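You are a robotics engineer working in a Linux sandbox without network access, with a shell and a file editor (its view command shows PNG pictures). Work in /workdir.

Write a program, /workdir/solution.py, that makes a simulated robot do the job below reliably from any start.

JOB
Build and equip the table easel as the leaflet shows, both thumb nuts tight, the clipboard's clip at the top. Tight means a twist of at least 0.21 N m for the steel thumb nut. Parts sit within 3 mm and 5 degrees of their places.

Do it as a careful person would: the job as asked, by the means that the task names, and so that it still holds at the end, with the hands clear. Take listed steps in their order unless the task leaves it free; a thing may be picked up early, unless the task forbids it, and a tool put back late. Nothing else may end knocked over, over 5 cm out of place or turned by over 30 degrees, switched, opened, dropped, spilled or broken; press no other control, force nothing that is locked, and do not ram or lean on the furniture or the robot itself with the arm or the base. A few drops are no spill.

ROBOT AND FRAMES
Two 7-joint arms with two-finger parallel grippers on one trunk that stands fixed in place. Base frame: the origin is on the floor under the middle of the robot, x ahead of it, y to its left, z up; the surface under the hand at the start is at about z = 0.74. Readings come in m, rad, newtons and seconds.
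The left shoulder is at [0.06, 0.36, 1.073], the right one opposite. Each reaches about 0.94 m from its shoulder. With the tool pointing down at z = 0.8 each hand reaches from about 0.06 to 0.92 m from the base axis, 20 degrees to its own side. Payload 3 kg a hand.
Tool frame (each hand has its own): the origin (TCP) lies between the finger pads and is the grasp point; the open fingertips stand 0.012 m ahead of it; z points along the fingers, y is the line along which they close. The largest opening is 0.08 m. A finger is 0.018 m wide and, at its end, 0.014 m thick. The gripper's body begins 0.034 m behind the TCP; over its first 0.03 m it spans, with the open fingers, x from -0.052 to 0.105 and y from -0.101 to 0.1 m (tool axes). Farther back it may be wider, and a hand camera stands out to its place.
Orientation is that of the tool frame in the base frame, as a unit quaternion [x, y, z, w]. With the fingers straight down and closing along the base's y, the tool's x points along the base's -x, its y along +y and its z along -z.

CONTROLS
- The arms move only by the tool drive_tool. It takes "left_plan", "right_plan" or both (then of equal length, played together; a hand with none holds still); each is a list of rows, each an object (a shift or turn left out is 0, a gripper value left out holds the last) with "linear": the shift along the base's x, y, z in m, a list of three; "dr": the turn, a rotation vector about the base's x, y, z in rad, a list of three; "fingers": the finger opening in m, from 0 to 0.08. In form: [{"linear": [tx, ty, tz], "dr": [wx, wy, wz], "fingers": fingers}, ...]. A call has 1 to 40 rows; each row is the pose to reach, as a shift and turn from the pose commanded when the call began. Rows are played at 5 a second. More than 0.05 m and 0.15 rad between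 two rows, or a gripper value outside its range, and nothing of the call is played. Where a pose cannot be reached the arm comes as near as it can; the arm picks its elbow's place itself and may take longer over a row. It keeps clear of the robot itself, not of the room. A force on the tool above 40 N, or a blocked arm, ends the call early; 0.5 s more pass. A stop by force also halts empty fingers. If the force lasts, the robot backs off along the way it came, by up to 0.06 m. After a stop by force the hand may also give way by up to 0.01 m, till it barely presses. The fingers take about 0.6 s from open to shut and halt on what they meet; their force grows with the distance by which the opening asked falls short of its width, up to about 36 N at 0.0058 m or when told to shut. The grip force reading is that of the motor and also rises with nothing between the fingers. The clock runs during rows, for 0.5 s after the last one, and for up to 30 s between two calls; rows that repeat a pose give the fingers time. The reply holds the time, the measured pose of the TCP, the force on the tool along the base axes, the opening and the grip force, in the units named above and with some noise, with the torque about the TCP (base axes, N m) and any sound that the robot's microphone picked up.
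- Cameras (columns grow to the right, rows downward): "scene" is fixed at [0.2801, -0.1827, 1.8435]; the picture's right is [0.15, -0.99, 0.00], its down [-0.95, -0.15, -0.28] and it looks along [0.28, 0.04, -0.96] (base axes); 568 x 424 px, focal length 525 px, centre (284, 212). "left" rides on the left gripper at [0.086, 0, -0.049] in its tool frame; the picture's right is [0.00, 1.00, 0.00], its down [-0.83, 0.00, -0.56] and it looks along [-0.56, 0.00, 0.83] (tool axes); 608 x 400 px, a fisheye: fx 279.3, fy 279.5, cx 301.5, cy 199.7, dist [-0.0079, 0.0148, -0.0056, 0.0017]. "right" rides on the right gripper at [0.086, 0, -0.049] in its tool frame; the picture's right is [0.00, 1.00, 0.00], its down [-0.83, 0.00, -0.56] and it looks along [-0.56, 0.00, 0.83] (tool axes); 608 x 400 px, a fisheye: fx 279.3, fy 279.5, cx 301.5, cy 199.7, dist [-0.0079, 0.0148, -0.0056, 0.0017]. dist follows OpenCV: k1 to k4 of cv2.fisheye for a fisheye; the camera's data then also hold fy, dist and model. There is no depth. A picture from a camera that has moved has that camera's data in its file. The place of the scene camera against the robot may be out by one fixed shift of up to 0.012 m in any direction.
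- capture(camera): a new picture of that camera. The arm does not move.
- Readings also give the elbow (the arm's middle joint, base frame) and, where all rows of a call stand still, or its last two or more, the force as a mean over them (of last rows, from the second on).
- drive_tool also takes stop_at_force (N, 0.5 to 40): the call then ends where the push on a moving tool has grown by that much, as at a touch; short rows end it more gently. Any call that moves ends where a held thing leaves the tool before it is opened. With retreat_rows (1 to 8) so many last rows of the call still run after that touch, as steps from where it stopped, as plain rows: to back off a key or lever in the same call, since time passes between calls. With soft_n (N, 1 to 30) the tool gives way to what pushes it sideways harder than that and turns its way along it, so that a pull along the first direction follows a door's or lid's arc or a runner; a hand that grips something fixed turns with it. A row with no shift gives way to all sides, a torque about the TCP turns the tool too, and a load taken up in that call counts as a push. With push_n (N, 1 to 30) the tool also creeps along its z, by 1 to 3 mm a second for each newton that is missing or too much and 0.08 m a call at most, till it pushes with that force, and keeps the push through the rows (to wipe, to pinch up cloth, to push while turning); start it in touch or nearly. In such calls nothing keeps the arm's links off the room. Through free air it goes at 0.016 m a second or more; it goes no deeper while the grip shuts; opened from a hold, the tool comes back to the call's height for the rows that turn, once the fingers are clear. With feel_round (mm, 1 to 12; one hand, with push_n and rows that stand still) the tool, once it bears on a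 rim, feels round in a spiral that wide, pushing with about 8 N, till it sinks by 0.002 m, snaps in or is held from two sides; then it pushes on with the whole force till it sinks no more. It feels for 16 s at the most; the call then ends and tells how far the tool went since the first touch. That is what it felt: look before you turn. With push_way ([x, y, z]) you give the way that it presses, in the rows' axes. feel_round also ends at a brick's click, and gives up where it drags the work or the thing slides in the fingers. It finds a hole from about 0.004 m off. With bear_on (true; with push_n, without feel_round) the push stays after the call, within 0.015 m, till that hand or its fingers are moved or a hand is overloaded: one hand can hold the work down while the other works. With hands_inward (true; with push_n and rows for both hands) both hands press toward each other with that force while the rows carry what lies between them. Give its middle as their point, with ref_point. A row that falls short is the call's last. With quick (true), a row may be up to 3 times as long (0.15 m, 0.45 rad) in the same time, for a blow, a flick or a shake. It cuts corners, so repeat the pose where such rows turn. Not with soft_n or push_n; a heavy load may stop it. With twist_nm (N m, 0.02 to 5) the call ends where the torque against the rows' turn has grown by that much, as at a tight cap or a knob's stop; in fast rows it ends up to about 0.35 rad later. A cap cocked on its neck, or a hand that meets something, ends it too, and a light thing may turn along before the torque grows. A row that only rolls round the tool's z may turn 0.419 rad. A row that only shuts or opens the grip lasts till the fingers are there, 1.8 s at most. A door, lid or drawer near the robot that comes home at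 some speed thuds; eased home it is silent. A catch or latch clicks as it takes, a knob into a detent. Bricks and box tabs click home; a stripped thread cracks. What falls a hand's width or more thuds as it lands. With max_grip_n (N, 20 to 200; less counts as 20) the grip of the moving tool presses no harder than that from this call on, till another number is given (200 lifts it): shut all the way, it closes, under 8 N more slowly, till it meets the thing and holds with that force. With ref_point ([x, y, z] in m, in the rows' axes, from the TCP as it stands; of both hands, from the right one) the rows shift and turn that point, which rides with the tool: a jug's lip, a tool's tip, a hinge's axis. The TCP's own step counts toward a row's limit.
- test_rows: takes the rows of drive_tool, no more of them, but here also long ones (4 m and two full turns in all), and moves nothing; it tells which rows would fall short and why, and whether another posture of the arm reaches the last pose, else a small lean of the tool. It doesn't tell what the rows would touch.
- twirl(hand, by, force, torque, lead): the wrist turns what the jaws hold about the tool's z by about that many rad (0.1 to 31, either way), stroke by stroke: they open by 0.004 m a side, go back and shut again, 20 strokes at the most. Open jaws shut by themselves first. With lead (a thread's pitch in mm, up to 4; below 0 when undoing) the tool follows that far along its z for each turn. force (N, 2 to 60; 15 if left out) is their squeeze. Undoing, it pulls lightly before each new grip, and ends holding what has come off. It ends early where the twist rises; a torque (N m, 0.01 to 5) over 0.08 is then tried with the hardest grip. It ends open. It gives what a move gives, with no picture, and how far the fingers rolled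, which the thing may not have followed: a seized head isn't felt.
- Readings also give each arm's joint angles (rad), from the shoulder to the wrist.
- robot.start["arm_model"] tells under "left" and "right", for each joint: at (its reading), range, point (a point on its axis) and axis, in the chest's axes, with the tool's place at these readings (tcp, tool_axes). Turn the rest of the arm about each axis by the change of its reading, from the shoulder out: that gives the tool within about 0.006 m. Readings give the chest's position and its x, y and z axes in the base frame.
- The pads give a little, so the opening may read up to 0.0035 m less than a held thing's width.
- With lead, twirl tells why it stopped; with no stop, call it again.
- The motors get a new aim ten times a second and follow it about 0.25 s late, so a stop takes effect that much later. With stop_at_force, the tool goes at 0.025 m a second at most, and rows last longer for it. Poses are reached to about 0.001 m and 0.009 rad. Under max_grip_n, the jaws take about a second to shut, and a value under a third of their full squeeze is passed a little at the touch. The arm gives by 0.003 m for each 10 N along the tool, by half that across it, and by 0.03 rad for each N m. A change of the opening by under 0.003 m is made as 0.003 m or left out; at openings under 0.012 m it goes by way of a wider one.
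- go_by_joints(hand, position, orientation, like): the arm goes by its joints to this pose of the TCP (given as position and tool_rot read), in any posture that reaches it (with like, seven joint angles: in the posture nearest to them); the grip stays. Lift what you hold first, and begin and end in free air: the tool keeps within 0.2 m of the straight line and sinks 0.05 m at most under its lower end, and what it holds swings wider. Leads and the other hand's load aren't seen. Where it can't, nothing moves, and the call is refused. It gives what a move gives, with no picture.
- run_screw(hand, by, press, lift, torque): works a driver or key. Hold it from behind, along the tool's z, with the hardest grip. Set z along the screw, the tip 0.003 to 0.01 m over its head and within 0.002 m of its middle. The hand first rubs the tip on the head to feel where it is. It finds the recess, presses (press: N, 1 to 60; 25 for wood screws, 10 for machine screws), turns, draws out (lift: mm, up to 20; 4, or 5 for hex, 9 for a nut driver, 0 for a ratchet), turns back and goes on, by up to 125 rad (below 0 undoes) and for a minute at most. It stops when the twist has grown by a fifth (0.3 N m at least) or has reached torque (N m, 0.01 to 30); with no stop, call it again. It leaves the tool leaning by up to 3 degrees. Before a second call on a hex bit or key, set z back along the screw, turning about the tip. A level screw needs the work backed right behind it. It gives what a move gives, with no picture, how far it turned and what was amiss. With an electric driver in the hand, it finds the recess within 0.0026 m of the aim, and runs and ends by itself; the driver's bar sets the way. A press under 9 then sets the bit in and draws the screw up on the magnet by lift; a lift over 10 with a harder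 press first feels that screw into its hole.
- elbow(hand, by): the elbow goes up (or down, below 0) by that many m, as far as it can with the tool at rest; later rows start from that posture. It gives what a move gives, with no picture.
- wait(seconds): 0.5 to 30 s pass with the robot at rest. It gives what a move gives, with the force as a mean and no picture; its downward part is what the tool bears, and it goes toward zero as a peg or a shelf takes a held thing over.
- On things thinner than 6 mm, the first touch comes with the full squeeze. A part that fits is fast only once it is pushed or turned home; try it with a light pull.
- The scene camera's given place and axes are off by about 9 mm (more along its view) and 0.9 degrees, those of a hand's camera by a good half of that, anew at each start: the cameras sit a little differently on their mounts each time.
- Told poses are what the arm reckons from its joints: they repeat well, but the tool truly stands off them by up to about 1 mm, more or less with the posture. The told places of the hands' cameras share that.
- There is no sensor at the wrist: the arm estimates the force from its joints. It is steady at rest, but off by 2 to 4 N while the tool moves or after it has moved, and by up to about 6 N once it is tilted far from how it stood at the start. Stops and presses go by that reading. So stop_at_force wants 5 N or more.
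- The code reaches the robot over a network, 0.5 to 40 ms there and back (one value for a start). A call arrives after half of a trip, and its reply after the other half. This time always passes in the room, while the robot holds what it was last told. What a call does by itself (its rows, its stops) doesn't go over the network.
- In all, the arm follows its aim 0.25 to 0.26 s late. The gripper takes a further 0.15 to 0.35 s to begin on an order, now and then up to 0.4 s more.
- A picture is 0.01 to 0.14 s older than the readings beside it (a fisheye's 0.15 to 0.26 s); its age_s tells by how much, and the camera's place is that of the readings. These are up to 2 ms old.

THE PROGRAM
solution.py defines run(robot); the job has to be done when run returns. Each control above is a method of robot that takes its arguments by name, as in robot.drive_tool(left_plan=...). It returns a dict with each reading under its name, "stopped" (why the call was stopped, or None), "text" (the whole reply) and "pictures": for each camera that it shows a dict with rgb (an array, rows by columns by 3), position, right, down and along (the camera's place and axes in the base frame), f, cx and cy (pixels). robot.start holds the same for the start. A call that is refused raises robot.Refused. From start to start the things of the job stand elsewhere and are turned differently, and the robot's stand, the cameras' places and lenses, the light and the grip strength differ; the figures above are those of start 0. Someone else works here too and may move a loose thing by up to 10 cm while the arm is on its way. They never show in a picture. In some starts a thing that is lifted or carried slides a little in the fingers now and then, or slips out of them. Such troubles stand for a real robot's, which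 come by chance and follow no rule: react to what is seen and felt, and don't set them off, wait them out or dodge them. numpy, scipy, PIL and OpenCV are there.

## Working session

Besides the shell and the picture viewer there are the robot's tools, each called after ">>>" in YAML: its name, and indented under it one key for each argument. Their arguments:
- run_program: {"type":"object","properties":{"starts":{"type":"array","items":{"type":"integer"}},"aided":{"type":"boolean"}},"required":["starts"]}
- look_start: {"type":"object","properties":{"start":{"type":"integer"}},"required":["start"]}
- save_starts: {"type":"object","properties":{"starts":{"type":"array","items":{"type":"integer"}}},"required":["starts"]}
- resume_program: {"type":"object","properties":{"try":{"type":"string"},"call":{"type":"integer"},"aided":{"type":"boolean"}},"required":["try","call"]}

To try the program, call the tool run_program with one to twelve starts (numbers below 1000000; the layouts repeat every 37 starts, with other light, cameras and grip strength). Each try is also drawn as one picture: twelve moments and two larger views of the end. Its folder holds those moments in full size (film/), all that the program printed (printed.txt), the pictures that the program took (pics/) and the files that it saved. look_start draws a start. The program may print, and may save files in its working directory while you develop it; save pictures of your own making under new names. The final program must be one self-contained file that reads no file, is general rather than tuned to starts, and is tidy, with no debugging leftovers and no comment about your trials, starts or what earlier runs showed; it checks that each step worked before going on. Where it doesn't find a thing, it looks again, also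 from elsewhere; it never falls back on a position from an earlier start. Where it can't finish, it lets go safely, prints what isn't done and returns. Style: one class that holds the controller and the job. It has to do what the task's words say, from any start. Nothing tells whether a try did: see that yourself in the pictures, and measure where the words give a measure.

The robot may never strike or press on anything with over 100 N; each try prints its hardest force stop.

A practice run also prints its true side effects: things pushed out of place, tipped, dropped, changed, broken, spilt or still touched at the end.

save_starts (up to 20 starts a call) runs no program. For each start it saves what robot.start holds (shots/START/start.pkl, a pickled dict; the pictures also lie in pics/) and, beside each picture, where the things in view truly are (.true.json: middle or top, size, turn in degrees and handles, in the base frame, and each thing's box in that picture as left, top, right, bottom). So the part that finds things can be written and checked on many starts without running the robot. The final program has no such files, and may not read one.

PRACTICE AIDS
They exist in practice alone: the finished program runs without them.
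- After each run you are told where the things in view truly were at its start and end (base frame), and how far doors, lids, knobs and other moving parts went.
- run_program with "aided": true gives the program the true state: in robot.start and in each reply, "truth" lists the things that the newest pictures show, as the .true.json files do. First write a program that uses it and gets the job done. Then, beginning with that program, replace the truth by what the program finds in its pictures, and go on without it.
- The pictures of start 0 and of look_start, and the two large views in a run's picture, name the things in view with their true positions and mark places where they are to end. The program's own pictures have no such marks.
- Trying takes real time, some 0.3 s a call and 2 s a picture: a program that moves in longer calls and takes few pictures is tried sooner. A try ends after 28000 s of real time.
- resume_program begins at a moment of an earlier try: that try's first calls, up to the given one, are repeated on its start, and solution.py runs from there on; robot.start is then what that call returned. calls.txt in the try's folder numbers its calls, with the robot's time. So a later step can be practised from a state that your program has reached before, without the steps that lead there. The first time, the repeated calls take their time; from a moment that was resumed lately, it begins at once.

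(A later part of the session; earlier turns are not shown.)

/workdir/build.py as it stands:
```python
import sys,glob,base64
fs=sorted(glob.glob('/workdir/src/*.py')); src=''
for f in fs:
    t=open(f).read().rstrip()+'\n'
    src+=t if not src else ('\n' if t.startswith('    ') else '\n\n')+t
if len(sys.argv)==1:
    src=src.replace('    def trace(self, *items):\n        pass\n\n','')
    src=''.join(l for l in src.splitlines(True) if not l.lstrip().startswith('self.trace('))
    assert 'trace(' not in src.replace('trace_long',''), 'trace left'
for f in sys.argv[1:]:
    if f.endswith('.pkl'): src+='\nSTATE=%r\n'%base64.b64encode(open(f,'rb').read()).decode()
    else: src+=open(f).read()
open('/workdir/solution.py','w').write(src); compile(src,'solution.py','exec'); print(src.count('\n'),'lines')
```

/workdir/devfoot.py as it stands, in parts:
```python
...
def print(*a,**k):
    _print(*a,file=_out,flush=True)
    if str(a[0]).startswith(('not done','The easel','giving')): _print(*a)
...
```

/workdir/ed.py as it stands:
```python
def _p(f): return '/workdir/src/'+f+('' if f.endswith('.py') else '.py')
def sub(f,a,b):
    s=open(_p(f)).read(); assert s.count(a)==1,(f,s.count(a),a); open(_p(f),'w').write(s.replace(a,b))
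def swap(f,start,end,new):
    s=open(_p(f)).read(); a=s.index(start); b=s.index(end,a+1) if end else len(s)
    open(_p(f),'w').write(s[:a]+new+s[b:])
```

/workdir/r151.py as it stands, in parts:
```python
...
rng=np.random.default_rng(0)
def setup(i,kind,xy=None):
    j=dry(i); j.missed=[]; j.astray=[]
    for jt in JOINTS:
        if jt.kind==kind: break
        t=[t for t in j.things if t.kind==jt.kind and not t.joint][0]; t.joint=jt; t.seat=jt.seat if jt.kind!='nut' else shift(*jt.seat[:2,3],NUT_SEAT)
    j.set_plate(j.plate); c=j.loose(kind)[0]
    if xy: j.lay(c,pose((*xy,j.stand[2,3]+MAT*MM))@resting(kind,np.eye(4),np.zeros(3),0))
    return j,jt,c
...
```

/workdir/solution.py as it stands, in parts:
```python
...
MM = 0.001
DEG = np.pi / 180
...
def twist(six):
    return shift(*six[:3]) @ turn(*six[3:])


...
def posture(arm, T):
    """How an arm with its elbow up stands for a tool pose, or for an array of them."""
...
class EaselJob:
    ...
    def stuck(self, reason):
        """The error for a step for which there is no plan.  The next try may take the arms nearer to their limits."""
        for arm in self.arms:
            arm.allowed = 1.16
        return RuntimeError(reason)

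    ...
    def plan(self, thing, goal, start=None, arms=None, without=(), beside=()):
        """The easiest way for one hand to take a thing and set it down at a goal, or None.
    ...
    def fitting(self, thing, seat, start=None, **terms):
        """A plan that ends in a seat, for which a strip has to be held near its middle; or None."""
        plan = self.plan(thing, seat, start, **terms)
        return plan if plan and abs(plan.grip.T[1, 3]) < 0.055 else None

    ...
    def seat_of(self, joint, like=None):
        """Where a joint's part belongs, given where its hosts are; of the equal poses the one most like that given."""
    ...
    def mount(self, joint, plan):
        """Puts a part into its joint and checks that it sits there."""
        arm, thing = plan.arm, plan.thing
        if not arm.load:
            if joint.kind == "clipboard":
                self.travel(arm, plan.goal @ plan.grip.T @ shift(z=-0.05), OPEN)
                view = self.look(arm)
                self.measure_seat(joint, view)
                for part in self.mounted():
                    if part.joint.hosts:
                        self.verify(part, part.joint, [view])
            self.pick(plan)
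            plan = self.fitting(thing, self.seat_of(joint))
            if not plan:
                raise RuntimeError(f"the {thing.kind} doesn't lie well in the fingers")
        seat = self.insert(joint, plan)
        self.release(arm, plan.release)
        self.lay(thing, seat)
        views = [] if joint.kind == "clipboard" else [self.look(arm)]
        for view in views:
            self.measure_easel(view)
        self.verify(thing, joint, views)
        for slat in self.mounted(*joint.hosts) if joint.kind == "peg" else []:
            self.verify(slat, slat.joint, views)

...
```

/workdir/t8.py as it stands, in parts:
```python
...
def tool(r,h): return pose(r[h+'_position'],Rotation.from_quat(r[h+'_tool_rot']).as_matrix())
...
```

```bash
cd /workdir && sed -n 400,470p src/f_handle.py; cat src/g_arrange.py
```

```text
        for slat in self.mounted(*joint.hosts) if joint.kind == "peg" else []:
            self.verify(slat, slat.joint, views)

    # ------------------------------------------------------------ the nuts

    def stroke(self, arm, axis, solids):
        """The best run of tool poses, in the frame of a nut on an axis, through which a hand can turn it clockwise."""
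        best = None
        for lean in (0, 5, -5, 10, -10):
            tools = np.array([place(yaw=-a) @ shift(z=NUT_GRIP) @ turn(y=lean * DEG) @ DOWN for a in np.arange(0, 720, 7.5)])
            effort = strain(arm, axis @ tools)
            able = [np.isfinite(e) and leeway(arm, axis @ T, 36 * MM, solids) >= -MM for e, T in zip(effort[:48], tools)] * 2
            for first in range(48):
                count = (able[first:first + 23] + [False]).index(False)
                if count >= 8:
                    cost = 30 / count + effort[first:first + count].mean() + (lean / 7) ** 2
                    if not best or cost < best.cost:
                        best = Record(cost=cost, arm=arm, tools=tools[first:first + count])
        return best

    def tighten(self, nut):
        """Runs a nut down its stud stroke by stroke.

        It is tight once it stands on its washer and three strokes in a row have at once met a twist well
        above the one asked for, with a harder one to follow, or once the pads have slipped round it for two turns.
        """
        stud = nut.joint.seat[:2, 3]
        plans = [self.stroke(arm, self.plate @ shift(*stud, NUT_SEAT), self.solids(nut)) for arm in self.arms]
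        if not any(plans):
            raise self.stuck(f"no hand can turn the {nut.joint.name}")
        plan = min(filter(None, plans), key=lambda plan: plan.cost)
        arm, height, firm, slipped, axis = plan.arm, nut.seat[2, 3], 0, 0.0, None
        self.trace("stroke", arm.name, len(plan.tools), mm(plan.tools[0] @ DOWN))
        self.travel(arm, self.plate @ shift(*stud, height + 0.02) @ plan.tools[0], 36 * MM)
        for _ in range(70):
            view = self.look(arm)
            self.measure_easel(view)
            if not self.measure_thing(nut, [view], (0.3, 0.3, 0.7 if axis is not None else 2, 0.1, 0.1, 0), (5, 3, 2, 1.5)):
                self.release(arm, 36 * MM)
                self.doubted.append(nut)
                raise RuntimeError(f"the {nut.joint.name} isn't seen on its stud")
            height = np.clip((inv(self.plate) @ nut.T)[2, 3], NUT_SEAT, STUD_TOP * MM)
            nut.seat = shift(*stud, height)
            if height < NUT_SEAT + 1.5 * MM and (firm > 3 or slipped > 4 * np.pi):
                break
            if axis is None or norm(apply(self.plate, (*stud, 0))[:2] - axis[:2, 3]) > 2 * MM:
                axis = self.plate @ shift(*stud) if axis is None else pose(apply(self.plate, (*stud, 0)), axis[:3, :3])
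                self.go(arm, axis @ shift(z=height) @ plan.tools[0], stride=5 * MM)
            self.set_fingers(arm, 0, max_grip_n=200)
            start = heading_of(arm, arm.tool)
            rows = [axis @ shift(z=max(NUT_SEAT, height - 0.5 * MM) - 0.02 * i * PITCH) @ T for i, T in enumerate(plan.tools[1:])]
            stopped = self.drive(arm, rows[:7] if firm else rows, twist_nm=(0.3, 0.3, 0.42, 0.55)[firm % 4])
            turned = start - heading_of(arm, arm.tool)
            self.trace("turned", round(turned, 2), round(height / MM, 1), arm.moment[2], bool(stopped), firm, round(slipped, 1))
            firm = firm % 4 + 1 if firm == 3 or stopped and turned < 0.8 else 0
            slipped += turned * (height < NUT_SEAT + 0.7 * MM)
            self.drive(arm, [arm.aimed] * 2, 36 * MM)
            nut.seat = shift(*stud, max(NUT_SEAT, height - PITCH * turned / (2 * np.pi)))
            self.go(arm, axis @ shift(z=nut.seat[2, 3]) @ plan.tools[0], rest=3)
        else:
            raise RuntimeError(f"the {nut.joint.name} didn't get tight")
        self.tight.add(nut.joint.name)
        self.go(arm, shift(z=0.03) @ arm.tool, stride=0.01, rest=3)
    # ------------------------------------------------------------ making room

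    def above(self, level, *without):
        """The solids that rise above a level of the stand, given in millimetres."""
        return [s for s in self.solids(*without) if s.corners[:, 2].max() > self.stand[2, 3] + (level + 2.5) * MM]

    def loose(self, *kinds):
        return [thing for thing in self.things if not thing.joint and thing.kind in kinds]

    def rests(self, thing):
        """The free ones among the places that are set aside for a thing."""
        poses = [self.stand @ T for kind, T in RACKED + RESTS if kind == thing.kind]
        lift = shift(z=2 * MM - SKINS[thing.kind][:, 2].min())
        return [T for T in poses if distance(thing.kind, lift @ T, self.solids(thing)) > 0.2 * MM]

    def spots(self, thing, keep_off=(), on_plate=True):
        """Free places for a thing, as pairs of its pose and the room round it."""
        model = SHAPES[thing.kind]
        if thing.kind in ("cheek", "clipboard"):
            back = [(thing.origin, 0.05 * (thing.origin[2, 2] > 0.99)) for arm in self.arms if arm.load is thing]
            return back + [(T, 0.03) for T in self.rests(thing)]
        rim = np.vstack([model.edges[:, :3], [(0, 0, 0)]]) * (1, 1, 0)
        half = np.abs(rim).max(0) / MM + 4
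        home = moved(self.stand, PLATE.solids[:1])
        fields = [(self.stand, MAT, (-210, 130), (-487, 412), home + list(keep_off))]
        if thing.kind not in ROUND:
            fields.append((self.stand, -6, (-100, 125), (247 - half[1], 287 + half[1]), keep_off))
        elif on_plate:
            holes = [box((-71, 71), (y - 7, y + 7), (0, 1)) for y in (-70, 70)] + [box((-104, 24), (-190, -138), (0, 1))]
            fields.append((self.plate, 0, (-112, 70), (-198, 122), moved(self.plate, holes)))
        found = []
        for frame, level, xs, ys, extra in fields:
            places = grid(np.arange(xs[0] + half[0], xs[1] - half[0], 12), np.arange(ys[0] + half[1], ys[1] - half[1], 12), [level]) * MM
            room = room_around(frame, self.above(level, thing) + list(extra))(places[:, None] + rim).min(1)
            inside = np.minimum(places[:, :2] / MM - (xs[0], ys[0]) - half[:2], (xs[1], ys[1]) - half[:2] - places[:, :2] / MM).min(1)
            found += [(frame @ pose(at), min(gap, 0.035, (20 + edge) * MM)) for at, gap, edge in zip(places, room, inside) if gap > 8 * MM]
        return found

    def stretch(self, arms, kind, poses):
        """How far the nearest of the arms has to stretch for its plainest grip on a part at each of the poses."""
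        grip = min(GRIPS[kind], key=lambda grip: grip.cost)
        return np.min([posture(arm, poses @ grip.T).stretch for arm in arms], 0)

    def shelve(self, thing, takers, accept, keep_off=(), on_plate=True):
        """Moves a thing to a free spot that passes a test, within easy reach of one of the takers.  Tells whether it did.

        It ends upright if it can, else on its side.  If it has to topple there, it is kept away from the table's edge.
        """
        givers = [arm for arm in self.arms if arm.load is thing] or [arm for arm in self.arms if self.plan(thing, thing.T, arms=[arm])]
        spots = self.spots(thing, keep_off, on_plate)
        if not givers or not spots:
            return False
        poses = np.array([T for T, _ in spots])
        costs = norm((poses - thing.T)[:, :2, 3], axis=1) - 8 * np.array([room for _, room in spots])
        costs += sum(8 * np.maximum(self.stretch(arms, thing.kind, poses) - 0.65, 0) for arms in (givers, takers))
        for tilts in SETTLING.get(thing.kind, [(0, 0)]) if thing.T[2, 2] < 0.95 else [(0, 0)]:
            cost = costs + 25 * (tilts[0] > 90) * np.maximum(-0.15 - (inv(self.stand) @ poses)[:, 0, 3], 0)
            for heading in np.arange(32 if any(tilts) else 16) * 135 * DEG:
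                spot = rest = best = poses[cost.argmin()]
                cost[norm((poses - best)[:, :2, 3], axis=1) < 0.03] += 10
                if any(tilts):
                    spot, rest = (resting(thing.kind, turn(z=heading) @ turn(y=a * DEG), best[:3, 3], best[2, 3]) for a in tilts)
                plan = self.plan(thing, spot, arms=givers)
                if plan and accept(rest):
                    self.trace("shelve", thing.kind, plan.arm.name, mm(inv(self.stand) @ spot), mm(plan.grip.T @ DOWN), rest)
                    self.set_down(plan)
                    return True
        return False

    def relay(self, thing, seat):
        """Sets a thing down where and how a hand can take it to its seat; a nut on its side, where it can be righted.

        Failing that it goes to where both hands can take it.
        """
        def handy(rest):
            if thing.kind == "nut" and rest[2, 2] < 0.5:
                middle = apply(rest, middle_of("nut"))
                leaning = (resting("nut", turn(z=a) @ turn(y=24 * DEG), middle, middle[2] - 13.8 * MM) for a in np.arange(4) * np.pi / 2)
                return any(self.plan(thing, goal, rest) for goal in leaning)
            rolls = grid(*[(-3 * MM, 3 * MM)] * 2, [0]) if rest[2, 2] < 0.5 else np.zeros((1, 3))
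            return all(self.fitting(thing, seat, pose(roll) @ rest) for roll in rolls)

        def in_the_open(rest):
            return all(self.plan(thing, rest, rest, [arm]) for arm in self.arms)

        return (self.shelve(thing, [arm for arm in self.arms if self.fitting(thing, seat, seat, arms=[arm])] or self.arms, handy)
                or not in_the_open(thing.T) and self.shelve(thing, self.arms, in_the_open))

    def drag(self, thing):
        """Draws a thing toward where it can be gripped, as far as one hold goes.  Tells whether it did.

        One that can roll is rolled only a little way, a peg rather than slid; a strip goes toward the robot or lengthwise.
        """
        solids, middle = self.solids(thing), apply(thing.T, middle_of(thing.kind))
        holds = list(self.holds_through(thing, [(arm, hold) for arm in self.arms for hold in drags_for(thing)], [shift(z=2 * MM)]))
        holds = list(self.holds_through(thing, holds, [shift(z=-MM)])) or holds
        lengthwise = yaw_of(inv(self.stand) @ thing.T) + np.pi / 2
        headings = [np.pi, lengthwise, lengthwise + np.pi] if thing.kind in DRAGS else np.arange(0, 360, 22.5) * DEG
        if thing.kind == "peg":
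            headings = sorted(headings, key=lambda heading: -abs(np.cos(heading - lengthwise)))
        least = min(0.3 * MM, distance(thing.kind, shift(z=2 * MM) @ thing.T, solids) - 0.7 * MM)
        rolls = thing.kind in ROUND and abs(thing.T[2, 2]) < 0.9
        for length, heading in grid(np.arange(0.02, 0.18, 0.015), headings) if holds else []:
            way = length * self.stand[:3, :3] @ (np.cos(heading), np.sin(heading), 0)
            stages = [pose(share * way + 2 * MM * UP) for share in np.linspace(0, 1, 8)]
            if rolls and abs(way @ thing.T[:3, 1]) > 0.025 or any(distance(thing.kind, T @ thing.T, solids) < least for T in stages[1:]):
                continue
            if thing.kind in ROUND and abs(floor_under(middle + way, solids, 0) - floor_under(middle, solids, 0)) > 2 * MM:
                continue
            if not all(self.plan(thing, T, T) for T in (pose(share * way) @ thing.T for share in (0.75, 1))):
                continue
            for count in (8, 6, 4):
                for arm, hold in self.holds_through(thing, holds, stages[:count]):
                    self.trace("drag", thing.kind, arm.name, way * (count - 1) / 7, mm(hold.T @ DOWN))
                    self.pull(arm, hold, thing, way * (count - 1) / 7)
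                    return True
        return False

    def holds_through(self, thing, holds, stages):
        """Yields those pairs of a hand and a hold with which a thing can be dragged through some shifts, the best first."""
        solids, own = self.solids(thing), moved(shift(z=-MM) @ thing.T, SHAPES[thing.kind].solids)
        costs = [strain(arm, np.array(stages) @ thing.T @ hold.T).max() + 0.3 * hold.cost + self.failures_at(thing.T @ hold.T)
                 for arm, hold in holds]
        for i in np.argsort(costs)[:np.isfinite(costs).sum()]:
            arm, hold = holds[i]
            if all(leeway(arm, T @ thing.T @ hold.T, hold.width, solids + moved(T, own)) >= 0 for T in stages[::-1]):
                yield arm, hold

    def pull(self, arm, hold, thing, way):
        """Pinches a thing or presses on it, and draws it along a way; a peg follows half as far."""
        self.approach(arm, thing, hold.T, 0.03)
        self.go(arm, thing.T @ hold.T @ shift(z=-0.008), stride=8 * MM, rest=4, fingers=hold.width)
        if hold.width:
            self.creep(arm, thing.T @ hold.T)
            self.set_fingers(arm, 0, max_grip_n=20)
            start = shift(z=1.5 * MM) @ arm.tool
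        else:
            start = shift(z=-2.5 * MM) @ thing.T @ hold.T
        self.go(arm, start, pose(way) @ start, stride=4 * MM, stop_at_force=25)
        if hold.width:
            self.release(arm, hold.width)
        else:
            self.go(arm, shift(z=0.03) @ arm.tool, stride=8 * MM)
            self.set_fingers(arm, 0.03)
        self.missed.append(thing.T @ hold.T)
        self.lay(thing, pose(way / 2 if thing.kind == "peg" else way) @ thing.T)
        self.check_place(thing, arm)

    def unblock(self, thing):
        """Makes a thing grippable: drags it clear or moves its neighbours away.  Tells whether it did."""
        if self.drag(thing):
            return True
        near = moved(thing.T, [cylinder(35, (0, 1))])
        for other in sorted(self.loose(*ROUND, "bar", "slat"), key=lambda other: norm((other.T - thing.T)[:3, 3]))[:6]:
            def helps(*spots):
                added = [Record(kind=other.kind, T=spot, seat=None, joint=None) for spot in spots]
                return self.supposing(self.plate, lambda: self.plan(thing, thing.T, without=[other]), added)

            if other is not thing and helps() and self.shelve(other, self.arms, helps, near, on_plate=False):
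                return True
        return self.dig_out(thing)

    def dig_out(self, thing):
        """Takes the latest parts off again, till a thing that has fallen among them can be moved away.  Tells whether it was."""
        parts = [part for joint in JOINTS for part in self.mounted(joint.name)]
        if thing.seat is None or not parts or parts[-1].joint.name in self.tight or not self.plan(thing, thing.T, without=parts):
            return False
        for _ in JOINTS:
            if self.plan(thing, thing.T):
                self.put_away(thing, on_plate=False)
                return True
            if not self.drag(thing) and parts and parts[-1].joint.name not in self.tight:
                self.put_away(parts.pop(), on_plate=False)
        raise self.stuck(f"the {thing.kind} can't be got at")

    def stand_up(self, peg):
        """Stands a lying peg on the end of an empty holder, beside which the hand can come down flat.

        The peg may have to be relaid first.  Tells whether it was moved.
        """
        for rest in self.rests(peg)[:1]:
            plan = self.plan(peg, rest)
            if not plan:
                return self.relay(peg, rest) if self.plan(peg, peg.T) else self.unblock(peg)
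            self.trace("shelve", "peg up", plan.arm.name, mm(inv(self.stand) @ rest), mm(plan.grip.T @ DOWN), rest)
            self.set_down(plan)
            return True
        return False

    def turn_up(self, thing, seat):
        """Has one hand lift a long part that lies on its side and tilt it, so that the other can take it from above.

        Tells whether it did.
        """
        options, lengthwise = [], 0 if thing.kind == "cheek" else np.pi / 2
        for giver, taker in (self.arms, self.arms[::-1]):
            for x, y, slew, flip in grid((0.48, 0.58), (-0.1, 0, 0.1), (-0.4, 0, 0.4), (0, np.pi)):
                meeting = shift(x, y, self.stand[2, 3] + 0.18) @ turn(z=slew) @ turn(x=giver.side * 45 * DEG) @ turn(z=flip + lengthwise)
                give = self.plan(thing, meeting, arms=[giver])
                for toll, goal in enumerate([seat] + self.rests(thing)[:1]) if give else []:
                    take = self.fitting(thing, goal, give.goal, arms=[taker], beside=moved(give.goal @ give.grip.T, HAND_ROOM))
                    if take:
                        options.append((give.cost + take.cost + 2 * toll + abs(y) + abs(slew) / 4, give, take))
        if options:
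            self.hand_over(*min(options, key=lambda option: option[0])[1:])
        return bool(options)

    def hand_over(self, give, take):
        """Picks a thing with one hand and passes it to the other; the hand that is left empty goes aside."""
        giver, taker, thing = give.arm, take.arm, give.thing
        self.trace("handover", giver.name, mm(give.goal), mm(give.grip.T @ DOWN), mm(take.grip.T @ DOWN))
        self.pick(give)
        self.travel(giver, self.aim(giver, give.goal))
        self.measure_load(giver, self.look(giver))
        self.follow(taker, thing.T @ take.grip.T @ shift(z=-0.08), take.jaws)
        self.go(taker, thing.T @ take.grip.T @ shift(z=-0.04), stride=0.01, rest=3)
        seen = self.measure_thing(thing, [self.look(taker)], (3, 3, 2, 2, 2, 2), least=0.5)
        thing.in_hand = inv(giver.tool) @ thing.T
        leaver = giver if seen and self.grasp(take) else taker
        self.release(leaver, 0.03)
        self.go(leaver, leaver.tool @ shift(z=-0.04), stride=0.015)
        self.park(leaver)
        if leaver is taker:
            raise RuntimeError(f"the {thing.kind} wasn't taken over")
        self.measure_load(taker, self.look(taker), fresh=True)

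    def rescue(self, joint):
        """Moves a peg that lies, hangs on an edge or rides on a loose slat, or a thing that the joint's part would shut in.

        Tells whether it did.
        """
        def grippable(thing, spot, joints):
            parts = [Record(kind=one.kind, T=self.seat_of(one), seat=None, joint=None) for one in joints]
            return self.supposing(self.plate, lambda: self.plan(thing, spot, spot), parts)

        pegs = self.loose("peg")
        if joint.kind != "cheek" and any(self.stand_up(peg) for peg in pegs if peg.T[2, 2] < 0.5):
            return True
        things = [peg for peg in pegs if peg.T[2, 2] > 0.98 and peg.T[2, 3] - floor_under(peg.T[:3, 3], self.solids(peg), 0.012) > 3 * MM]
        if joint.kind == "slat":
            things += [peg for peg in pegs if (peg.T - self.plate)[2, 3] > 0.025]
        if joint.hosts and joint.kind not in ROUND:
            things += [thing for thing in self.loose(*ROUND) if not grippable(thing, thing.T, [joint])]
        coming = [one for one in JOINTS if one.kind not in ROUND and not self.mounted(one.name)]
        return any(self.shelve(thing, self.arms, lambda spot: grippable(thing, spot, coming), on_plate=False) for thing in things)

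    # ------------------------------------------------------------ moving the plate

    def survey_stances(self):
        """For each stance of the plate, what it costs to slide it there and how many loose things lie there."""
        fixed = moved(self.stand, STAND.solids[1:])
        fixed += [s for thing in self.things if thing.seat is None and thing.kind not in ROUND
                  for s in moved(thing.T, SHAPES[thing.kind].solids)]
        rims = np.einsum("...ij,pj->...pi", STANCES[..., :2, :2], PLATE_RIM[:, :2]) + STANCES[..., None, :2, 3]
        margin = room_around(self.stand, fixed)(rims).min(-1)
        crowd = sum(in_plate_way(STANCES, inv(self.stand) @ thing.T, thing.kind) for thing in self.loose(*ROUND) if thing.seat is None)
        toll = 0.3 + (7 * MM / (margin + 1e-5)) ** 3 + 0.3 * crowd
        borne = np.all((STANCES[..., 0, :] @ PLATE_LOADS.T) > -195 * MM, -1)
        toll[(margin < 2 * MM) | ~borne] = np.inf
        cost, present = np.full(toll.shape, np.inf), nearest_stance(inv(self.stand) @ self.plate)
        cost[present] = 0
        if margin[present] < 4 * MM:
            toll[cells_near(present, 7)] = np.minimum(toll[cells_near(present, 7)], 50)
        for _ in range(100):
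            cost = np.minimum(cost, ndimage.grey_erosion(cost, structure=-STRIDES, mode="constant", cval=np.inf) + toll)
        return Record(cost=cost, crowd=crowd, margin=margin)

    def overreach(self, joint, plates, arms=None):
        """The stretch that a joint asks for with the plate at these poses; the clamp's parts ask for that of the nuts."""
        joints = NUT_JOINTS if joint.kind in ("bar", "washer", "nut") else [joint]
        return np.max([self.stretch(arms or self.arms, one.kind, plates @ one.seat) for one in joints], 0)

    def supposing(self, plate, test, added=()):
        """The result of a test with the plate standing at a pose, and with some things added."""
        present, things = self.plate, self.things
        self.things = things + list(added)
        self.set_plate(plate)
        result = test()
        self.things = things
        self.set_plate(present)
        return result

    def bring_in_reach(self, joint, accept, arms=None):
        """Slides the plate to the handiest stance in which a joint is within reach and that passes a test."""
        found = self.survey_stances()
        stretch = self.overreach(joint, self.stand @ STANCES, arms)
        score = 0.5 * found.cost + 5 * found.crowd + 40 * norm(STANCES - np.eye(4), axis=(-1, -2)) * (joint.kind == "tape")
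        score += 4 * (np.maximum(stretch - 0.68, 0) / 0.01) ** 2 + np.where(found.margin > 6 * MM, 0, np.inf)
        for _ in range(20):
            best = np.unravel_index(score.argmin(), score.shape)
            if not np.isfinite(score[best]):
                break
            score[cells_near(best, 2)] = np.inf
            if self.supposing(self.stand @ STANCES[best], accept):
                return self.slide_plate(plate_way(found.cost, best, inv(self.stand) @ self.plate))
        raise self.stuck(f"the {joint.name} is out of reach wherever the plate stands")

    def plate_offset(self, goal):
        """How far the plate's farthest point is from a goal."""
        return norm((apply(self.plate, PLATE_RIM) - apply(goal, PLATE_RIM))[:, :2], axis=1).max()

    def restore_plate(self):
        cost, home = self.survey_stances().cost, nearest_stance(np.eye(4))
        if not np.isfinite(cost[home]):
            raise RuntimeError("the plate has no way back")
        self.slide_plate(plate_way(cost, home, inv(self.stand) @ self.plate), 1.2 * MM)

    def clear_way(self, way):
        """Moves the loose things out of the plate's way, and washers and nuts to where they can be gripped afterwards."""
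        swept = [s for T in way for s in moved(self.stand @ T, PLATE.solids[:1])]
        end = self.stand @ way[-1]
        clamp = [Record(kind=joint.kind, T=end @ joint.seat, seat=None, joint=None) for joint in JOINTS if joint.kind in ("bar", "nut")]

        def grippable(thing, spot):
            probe = Record(kind=thing.kind)
            self.lay(probe, spot)
            later = spot if probe.seat is None else end @ probe.seat
            return self.supposing(end, lambda: self.plan(thing, later, later), clamp)

        for thing in self.loose(*ROUND):
            needed = thing.kind in ("washer", "nut")
            in_way = thing.seat is None and in_plate_way(way, inv(self.stand) @ thing.T, thing.kind).any()
            if in_way or needed and not grippable(thing, thing.T):
                joint = next(joint for joint in JOINTS if joint.kind == thing.kind and not self.mounted(joint.name))
                takers = [min(self.arms, key=lambda arm: self.stretch([arm], thing.kind, end @ joint.seat))]
                if not self.shelve(thing, takers, lambda spot: grippable(thing, spot), swept, on_plate=needed):
                    if not self.plan(thing, thing.T) and self.unblock(thing):
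                        return self.clear_way(way)
                    if in_way:
                        raise self.stuck(f"the {thing.kind} can't be moved out of the plate's way")
                if self.lost:
                    self.find_missing()
                    return self.clear_way(way)

    def handle_for(self, way):
        """The hand and the grip, in the plate's frame, with which the plate is best slid along a way."""
        holds = [(grip.T, grip) for grip in HANDLES["plate"]]
        holds += [(thing.seat @ grip.T, grip) for thing in self.mounted() for grip in HANDLES.get(thing.kind, ())]
        plates = self.stand @ way
        options = [(grip.cost / 2 + (wrenching(way, T[:3, 3]) / 0.06) ** 2 + strain(arm, plates @ T).max(), arm, T, grip.width + 0.012)
                   for arm in self.arms for T, grip in holds]
        riders = [thing for thing in self.things if thing.seat is not None]
        own = PLATE.solids[1:] + [s for thing in riders for s in moved(thing.seat, SHAPES[thing.kind].solids)]
        others = [s for thing in self.things if thing.seat is None for s in moved(thing.T, SHAPES[thing.kind].solids)]
        for cost, arm, T, opening in sorted(options, key=lambda option: option[0]):
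            if np.isfinite(cost) and all(leeway(arm, P @ T @ shift(z=-back), opening, others + moved(P, own)) >= 0
                                         for P in [*plates[::3], plates[-1]] for back in (0, 0.015, 0.035)):
                self.trace("handle", arm.name, mm(T @ DOWN), round(wrenching(way, T[:3, 3]), 3))
                return arm, T, opening
        raise self.stuck("the plate can't be taken hold of")

    def slide_plate(self, way, tolerance=4 * MM):
        """Takes hold of the plate and slides it along a way."""
        self.trace("way", len(way), mm(way[-1]))
        self.clear_way(way)
        arm, handle, opening = self.handle_for(way)
        goals = list(self.stand @ way)
        self.travel(arm, self.plate @ handle @ shift(z=-0.035), opening)
        self.measure_easel(self.look(arm))
        self.go(arm, self.plate @ handle @ shift(z=-0.02), rest=1)
        try:
            if self.creep(arm, self.plate @ handle, 8, 4 * MM) and norm((arm.tool - self.plate @ handle)[:3, 3]) > 2 * MM:
                raise RuntimeError("the hand met something at the plate")
            self.set_fingers(arm, 0, max_grip_n=200)
            self.lead_plate(arm, goals, tolerance)
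        except RuntimeError:
            self.doubt_all()
            raise
        finally:
            self.release(arm, opening)
        self.measure_easel(self.look(arm))

    def lead_plate(self, arm, goals, tolerance):
        """Leads the gripped plate through the goals in short stages, measuring it after each, as it turns a little in the grip."""
        height, caught = arm.tool[2, 3], inv(self.plate) @ arm.tool
        reached = stalled = 0
        while stalled < 6:
            self.measure_easel(self.look(arm))
            self.trace("plate", mm(inv(self.stand) @ self.plate), arm.opening, arm.force, arm.moment)
            offsets, hold = [self.plate_offset(goal) for goal in goals], inv(levelled(self.plate)) @ arm.tool
            if offsets[-1] < tolerance or min(offsets) > 0.025 or abs(yaw_of(hold @ inv(caught))) > 30 * DEG:
                break
            stalled = 0 if np.argmin(offsets) > reached else stalled + 1
            reached = max(reached, np.argmin(offsets))
            tools = [shift(z=height - (goal @ hold)[2, 3]) @ goal @ hold for goal in goals[reached + 1:reached + 4] or goals[-1:]]
            rows = [T for A, B in zip([arm.tool] + tools, tools) for T in between(arm, A, B, 4 * MM, 0.02)]
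            arm.aimed = arm.tool    # so the rows keep the push by which the arm has given
            self.drive(arm, rows + rows[-1:] * 2)
            self.set_plate(arm.tool @ inv(hold))
        if self.plate_offset(goals[-1]) > 0.02:
            raise RuntimeError("the plate doesn't follow the hand")
```

```bash
cd /workdir && cat > e26.py <<'EOF'
from ed import *
sub('f_handle', '''            plan = self.fitting(thing, self.seat_of(joint))
            if not plan:
                raise RuntimeError(f"the {thing.kind} doesn't lie well in the fingers")
''', '''            intended, plan = plan.goal @ plan.grip.T, self.fitting(thing, self.seat_of(joint))
            if not plan:
                self.missed.append(intended)
                raise self.stuck(f"the {thing.kind} can't be seated as it lies in the fingers")
''')
EOF
python e26.py && cat > r151b.py <<'EOF'
from r151 import *
j,jt,c=setup(3,'blue cup',(0.607,0.385)); seat=j.seat_of(jt)
p=j.fitting(c,seat); a=p.arm; T0=c.T; n=[0,0]
for k in range(80):
    a.tool=T0@p.grip.T; a.opening=p.grip.width+rng.uniform(-1.5,0.3)*MM; a.load=c
    c.in_hand=twist(np.r_[rng.normal(0,.9*MM,3),rng.normal(0,.7*DEG,3)])@inv(p.grip.T); c.T=a.tool@c.in_hand
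    for i,al in enumerate((1,1.16)):
        a.allowed=al; n[i]+=bool(j.fitting(c,seat))
print('held ok of 80: strict, lenient',n)
a.load=None; c.T=T0; a.allowed=1
for k in range(4):
    p=j.fitting(c,seat); G=p.goal@p.grip.T; q=posture(p.arm,G)
    print(p.arm.name,round(p.cost,2),mm(p.grip.T),p.release,f'st {q.stretch:.3f} b {q.bend:.2f} r {q.roll:.2f} sw {q.swivel:.2f}'); j.missed.append(G)
EOF
python r151b.py; python build.py && python lint.py; awk 'length>140{print FILENAME": "FNR": "length}' solution.py; diff solution.py final_v3.py; cp solution.py cand_v4.py; cp final_v3.py solution.py
```

```text
held ok of 80: strict, lenient [56, 70]
left 3.98 [   0.     0.    38.3  -63.1 -152.4   -8.9] 0.056 st 0.708 b 1.00 r 2.55 sw 0.31
left 4.03 [   1.6    0.    31.6   -0.  -135.    -0. ] 0.060000000000000005 st 0.701 b 1.00 r -0.48 sw 0.95
left 5.48 [   0.     0.    38.3  -63.1 -152.4   -8.9] 0.056 st 0.708 b 1.00 r 2.55 sw 0.31
left 5.53 [   1.6    0.    31.6   -0.  -135.    -0. ] 0.060000000000000005 st 0.701 b 1.00 r -0.48 sw 0.95
2409 lines
unused top ['run']
unused methods []
unknown self. set()
unused put_away {'spot'}
1807c1807
<             intended, plan = plan.goal @ plan.grip.T, self.fitting(thing, self.seat_of(joint))
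---
>             plan = self.fitting(thing, self.seat_of(joint))
1809,1810c1809
<                 self.missed.append(intended)
<                 raise self.stuck(f"the {thing.kind} can't be seated as it lies in the fingers")
---
>                 raise RuntimeError(f"the {thing.kind} doesn't lie well in the fingers")
```

```bash
cd /workdir && cp cand_v4.py solution.py && cp cand_v4.py final_v4.py && rm -rf src_bak15 && cp -r src src_bak15
```

```text
(no output)
```

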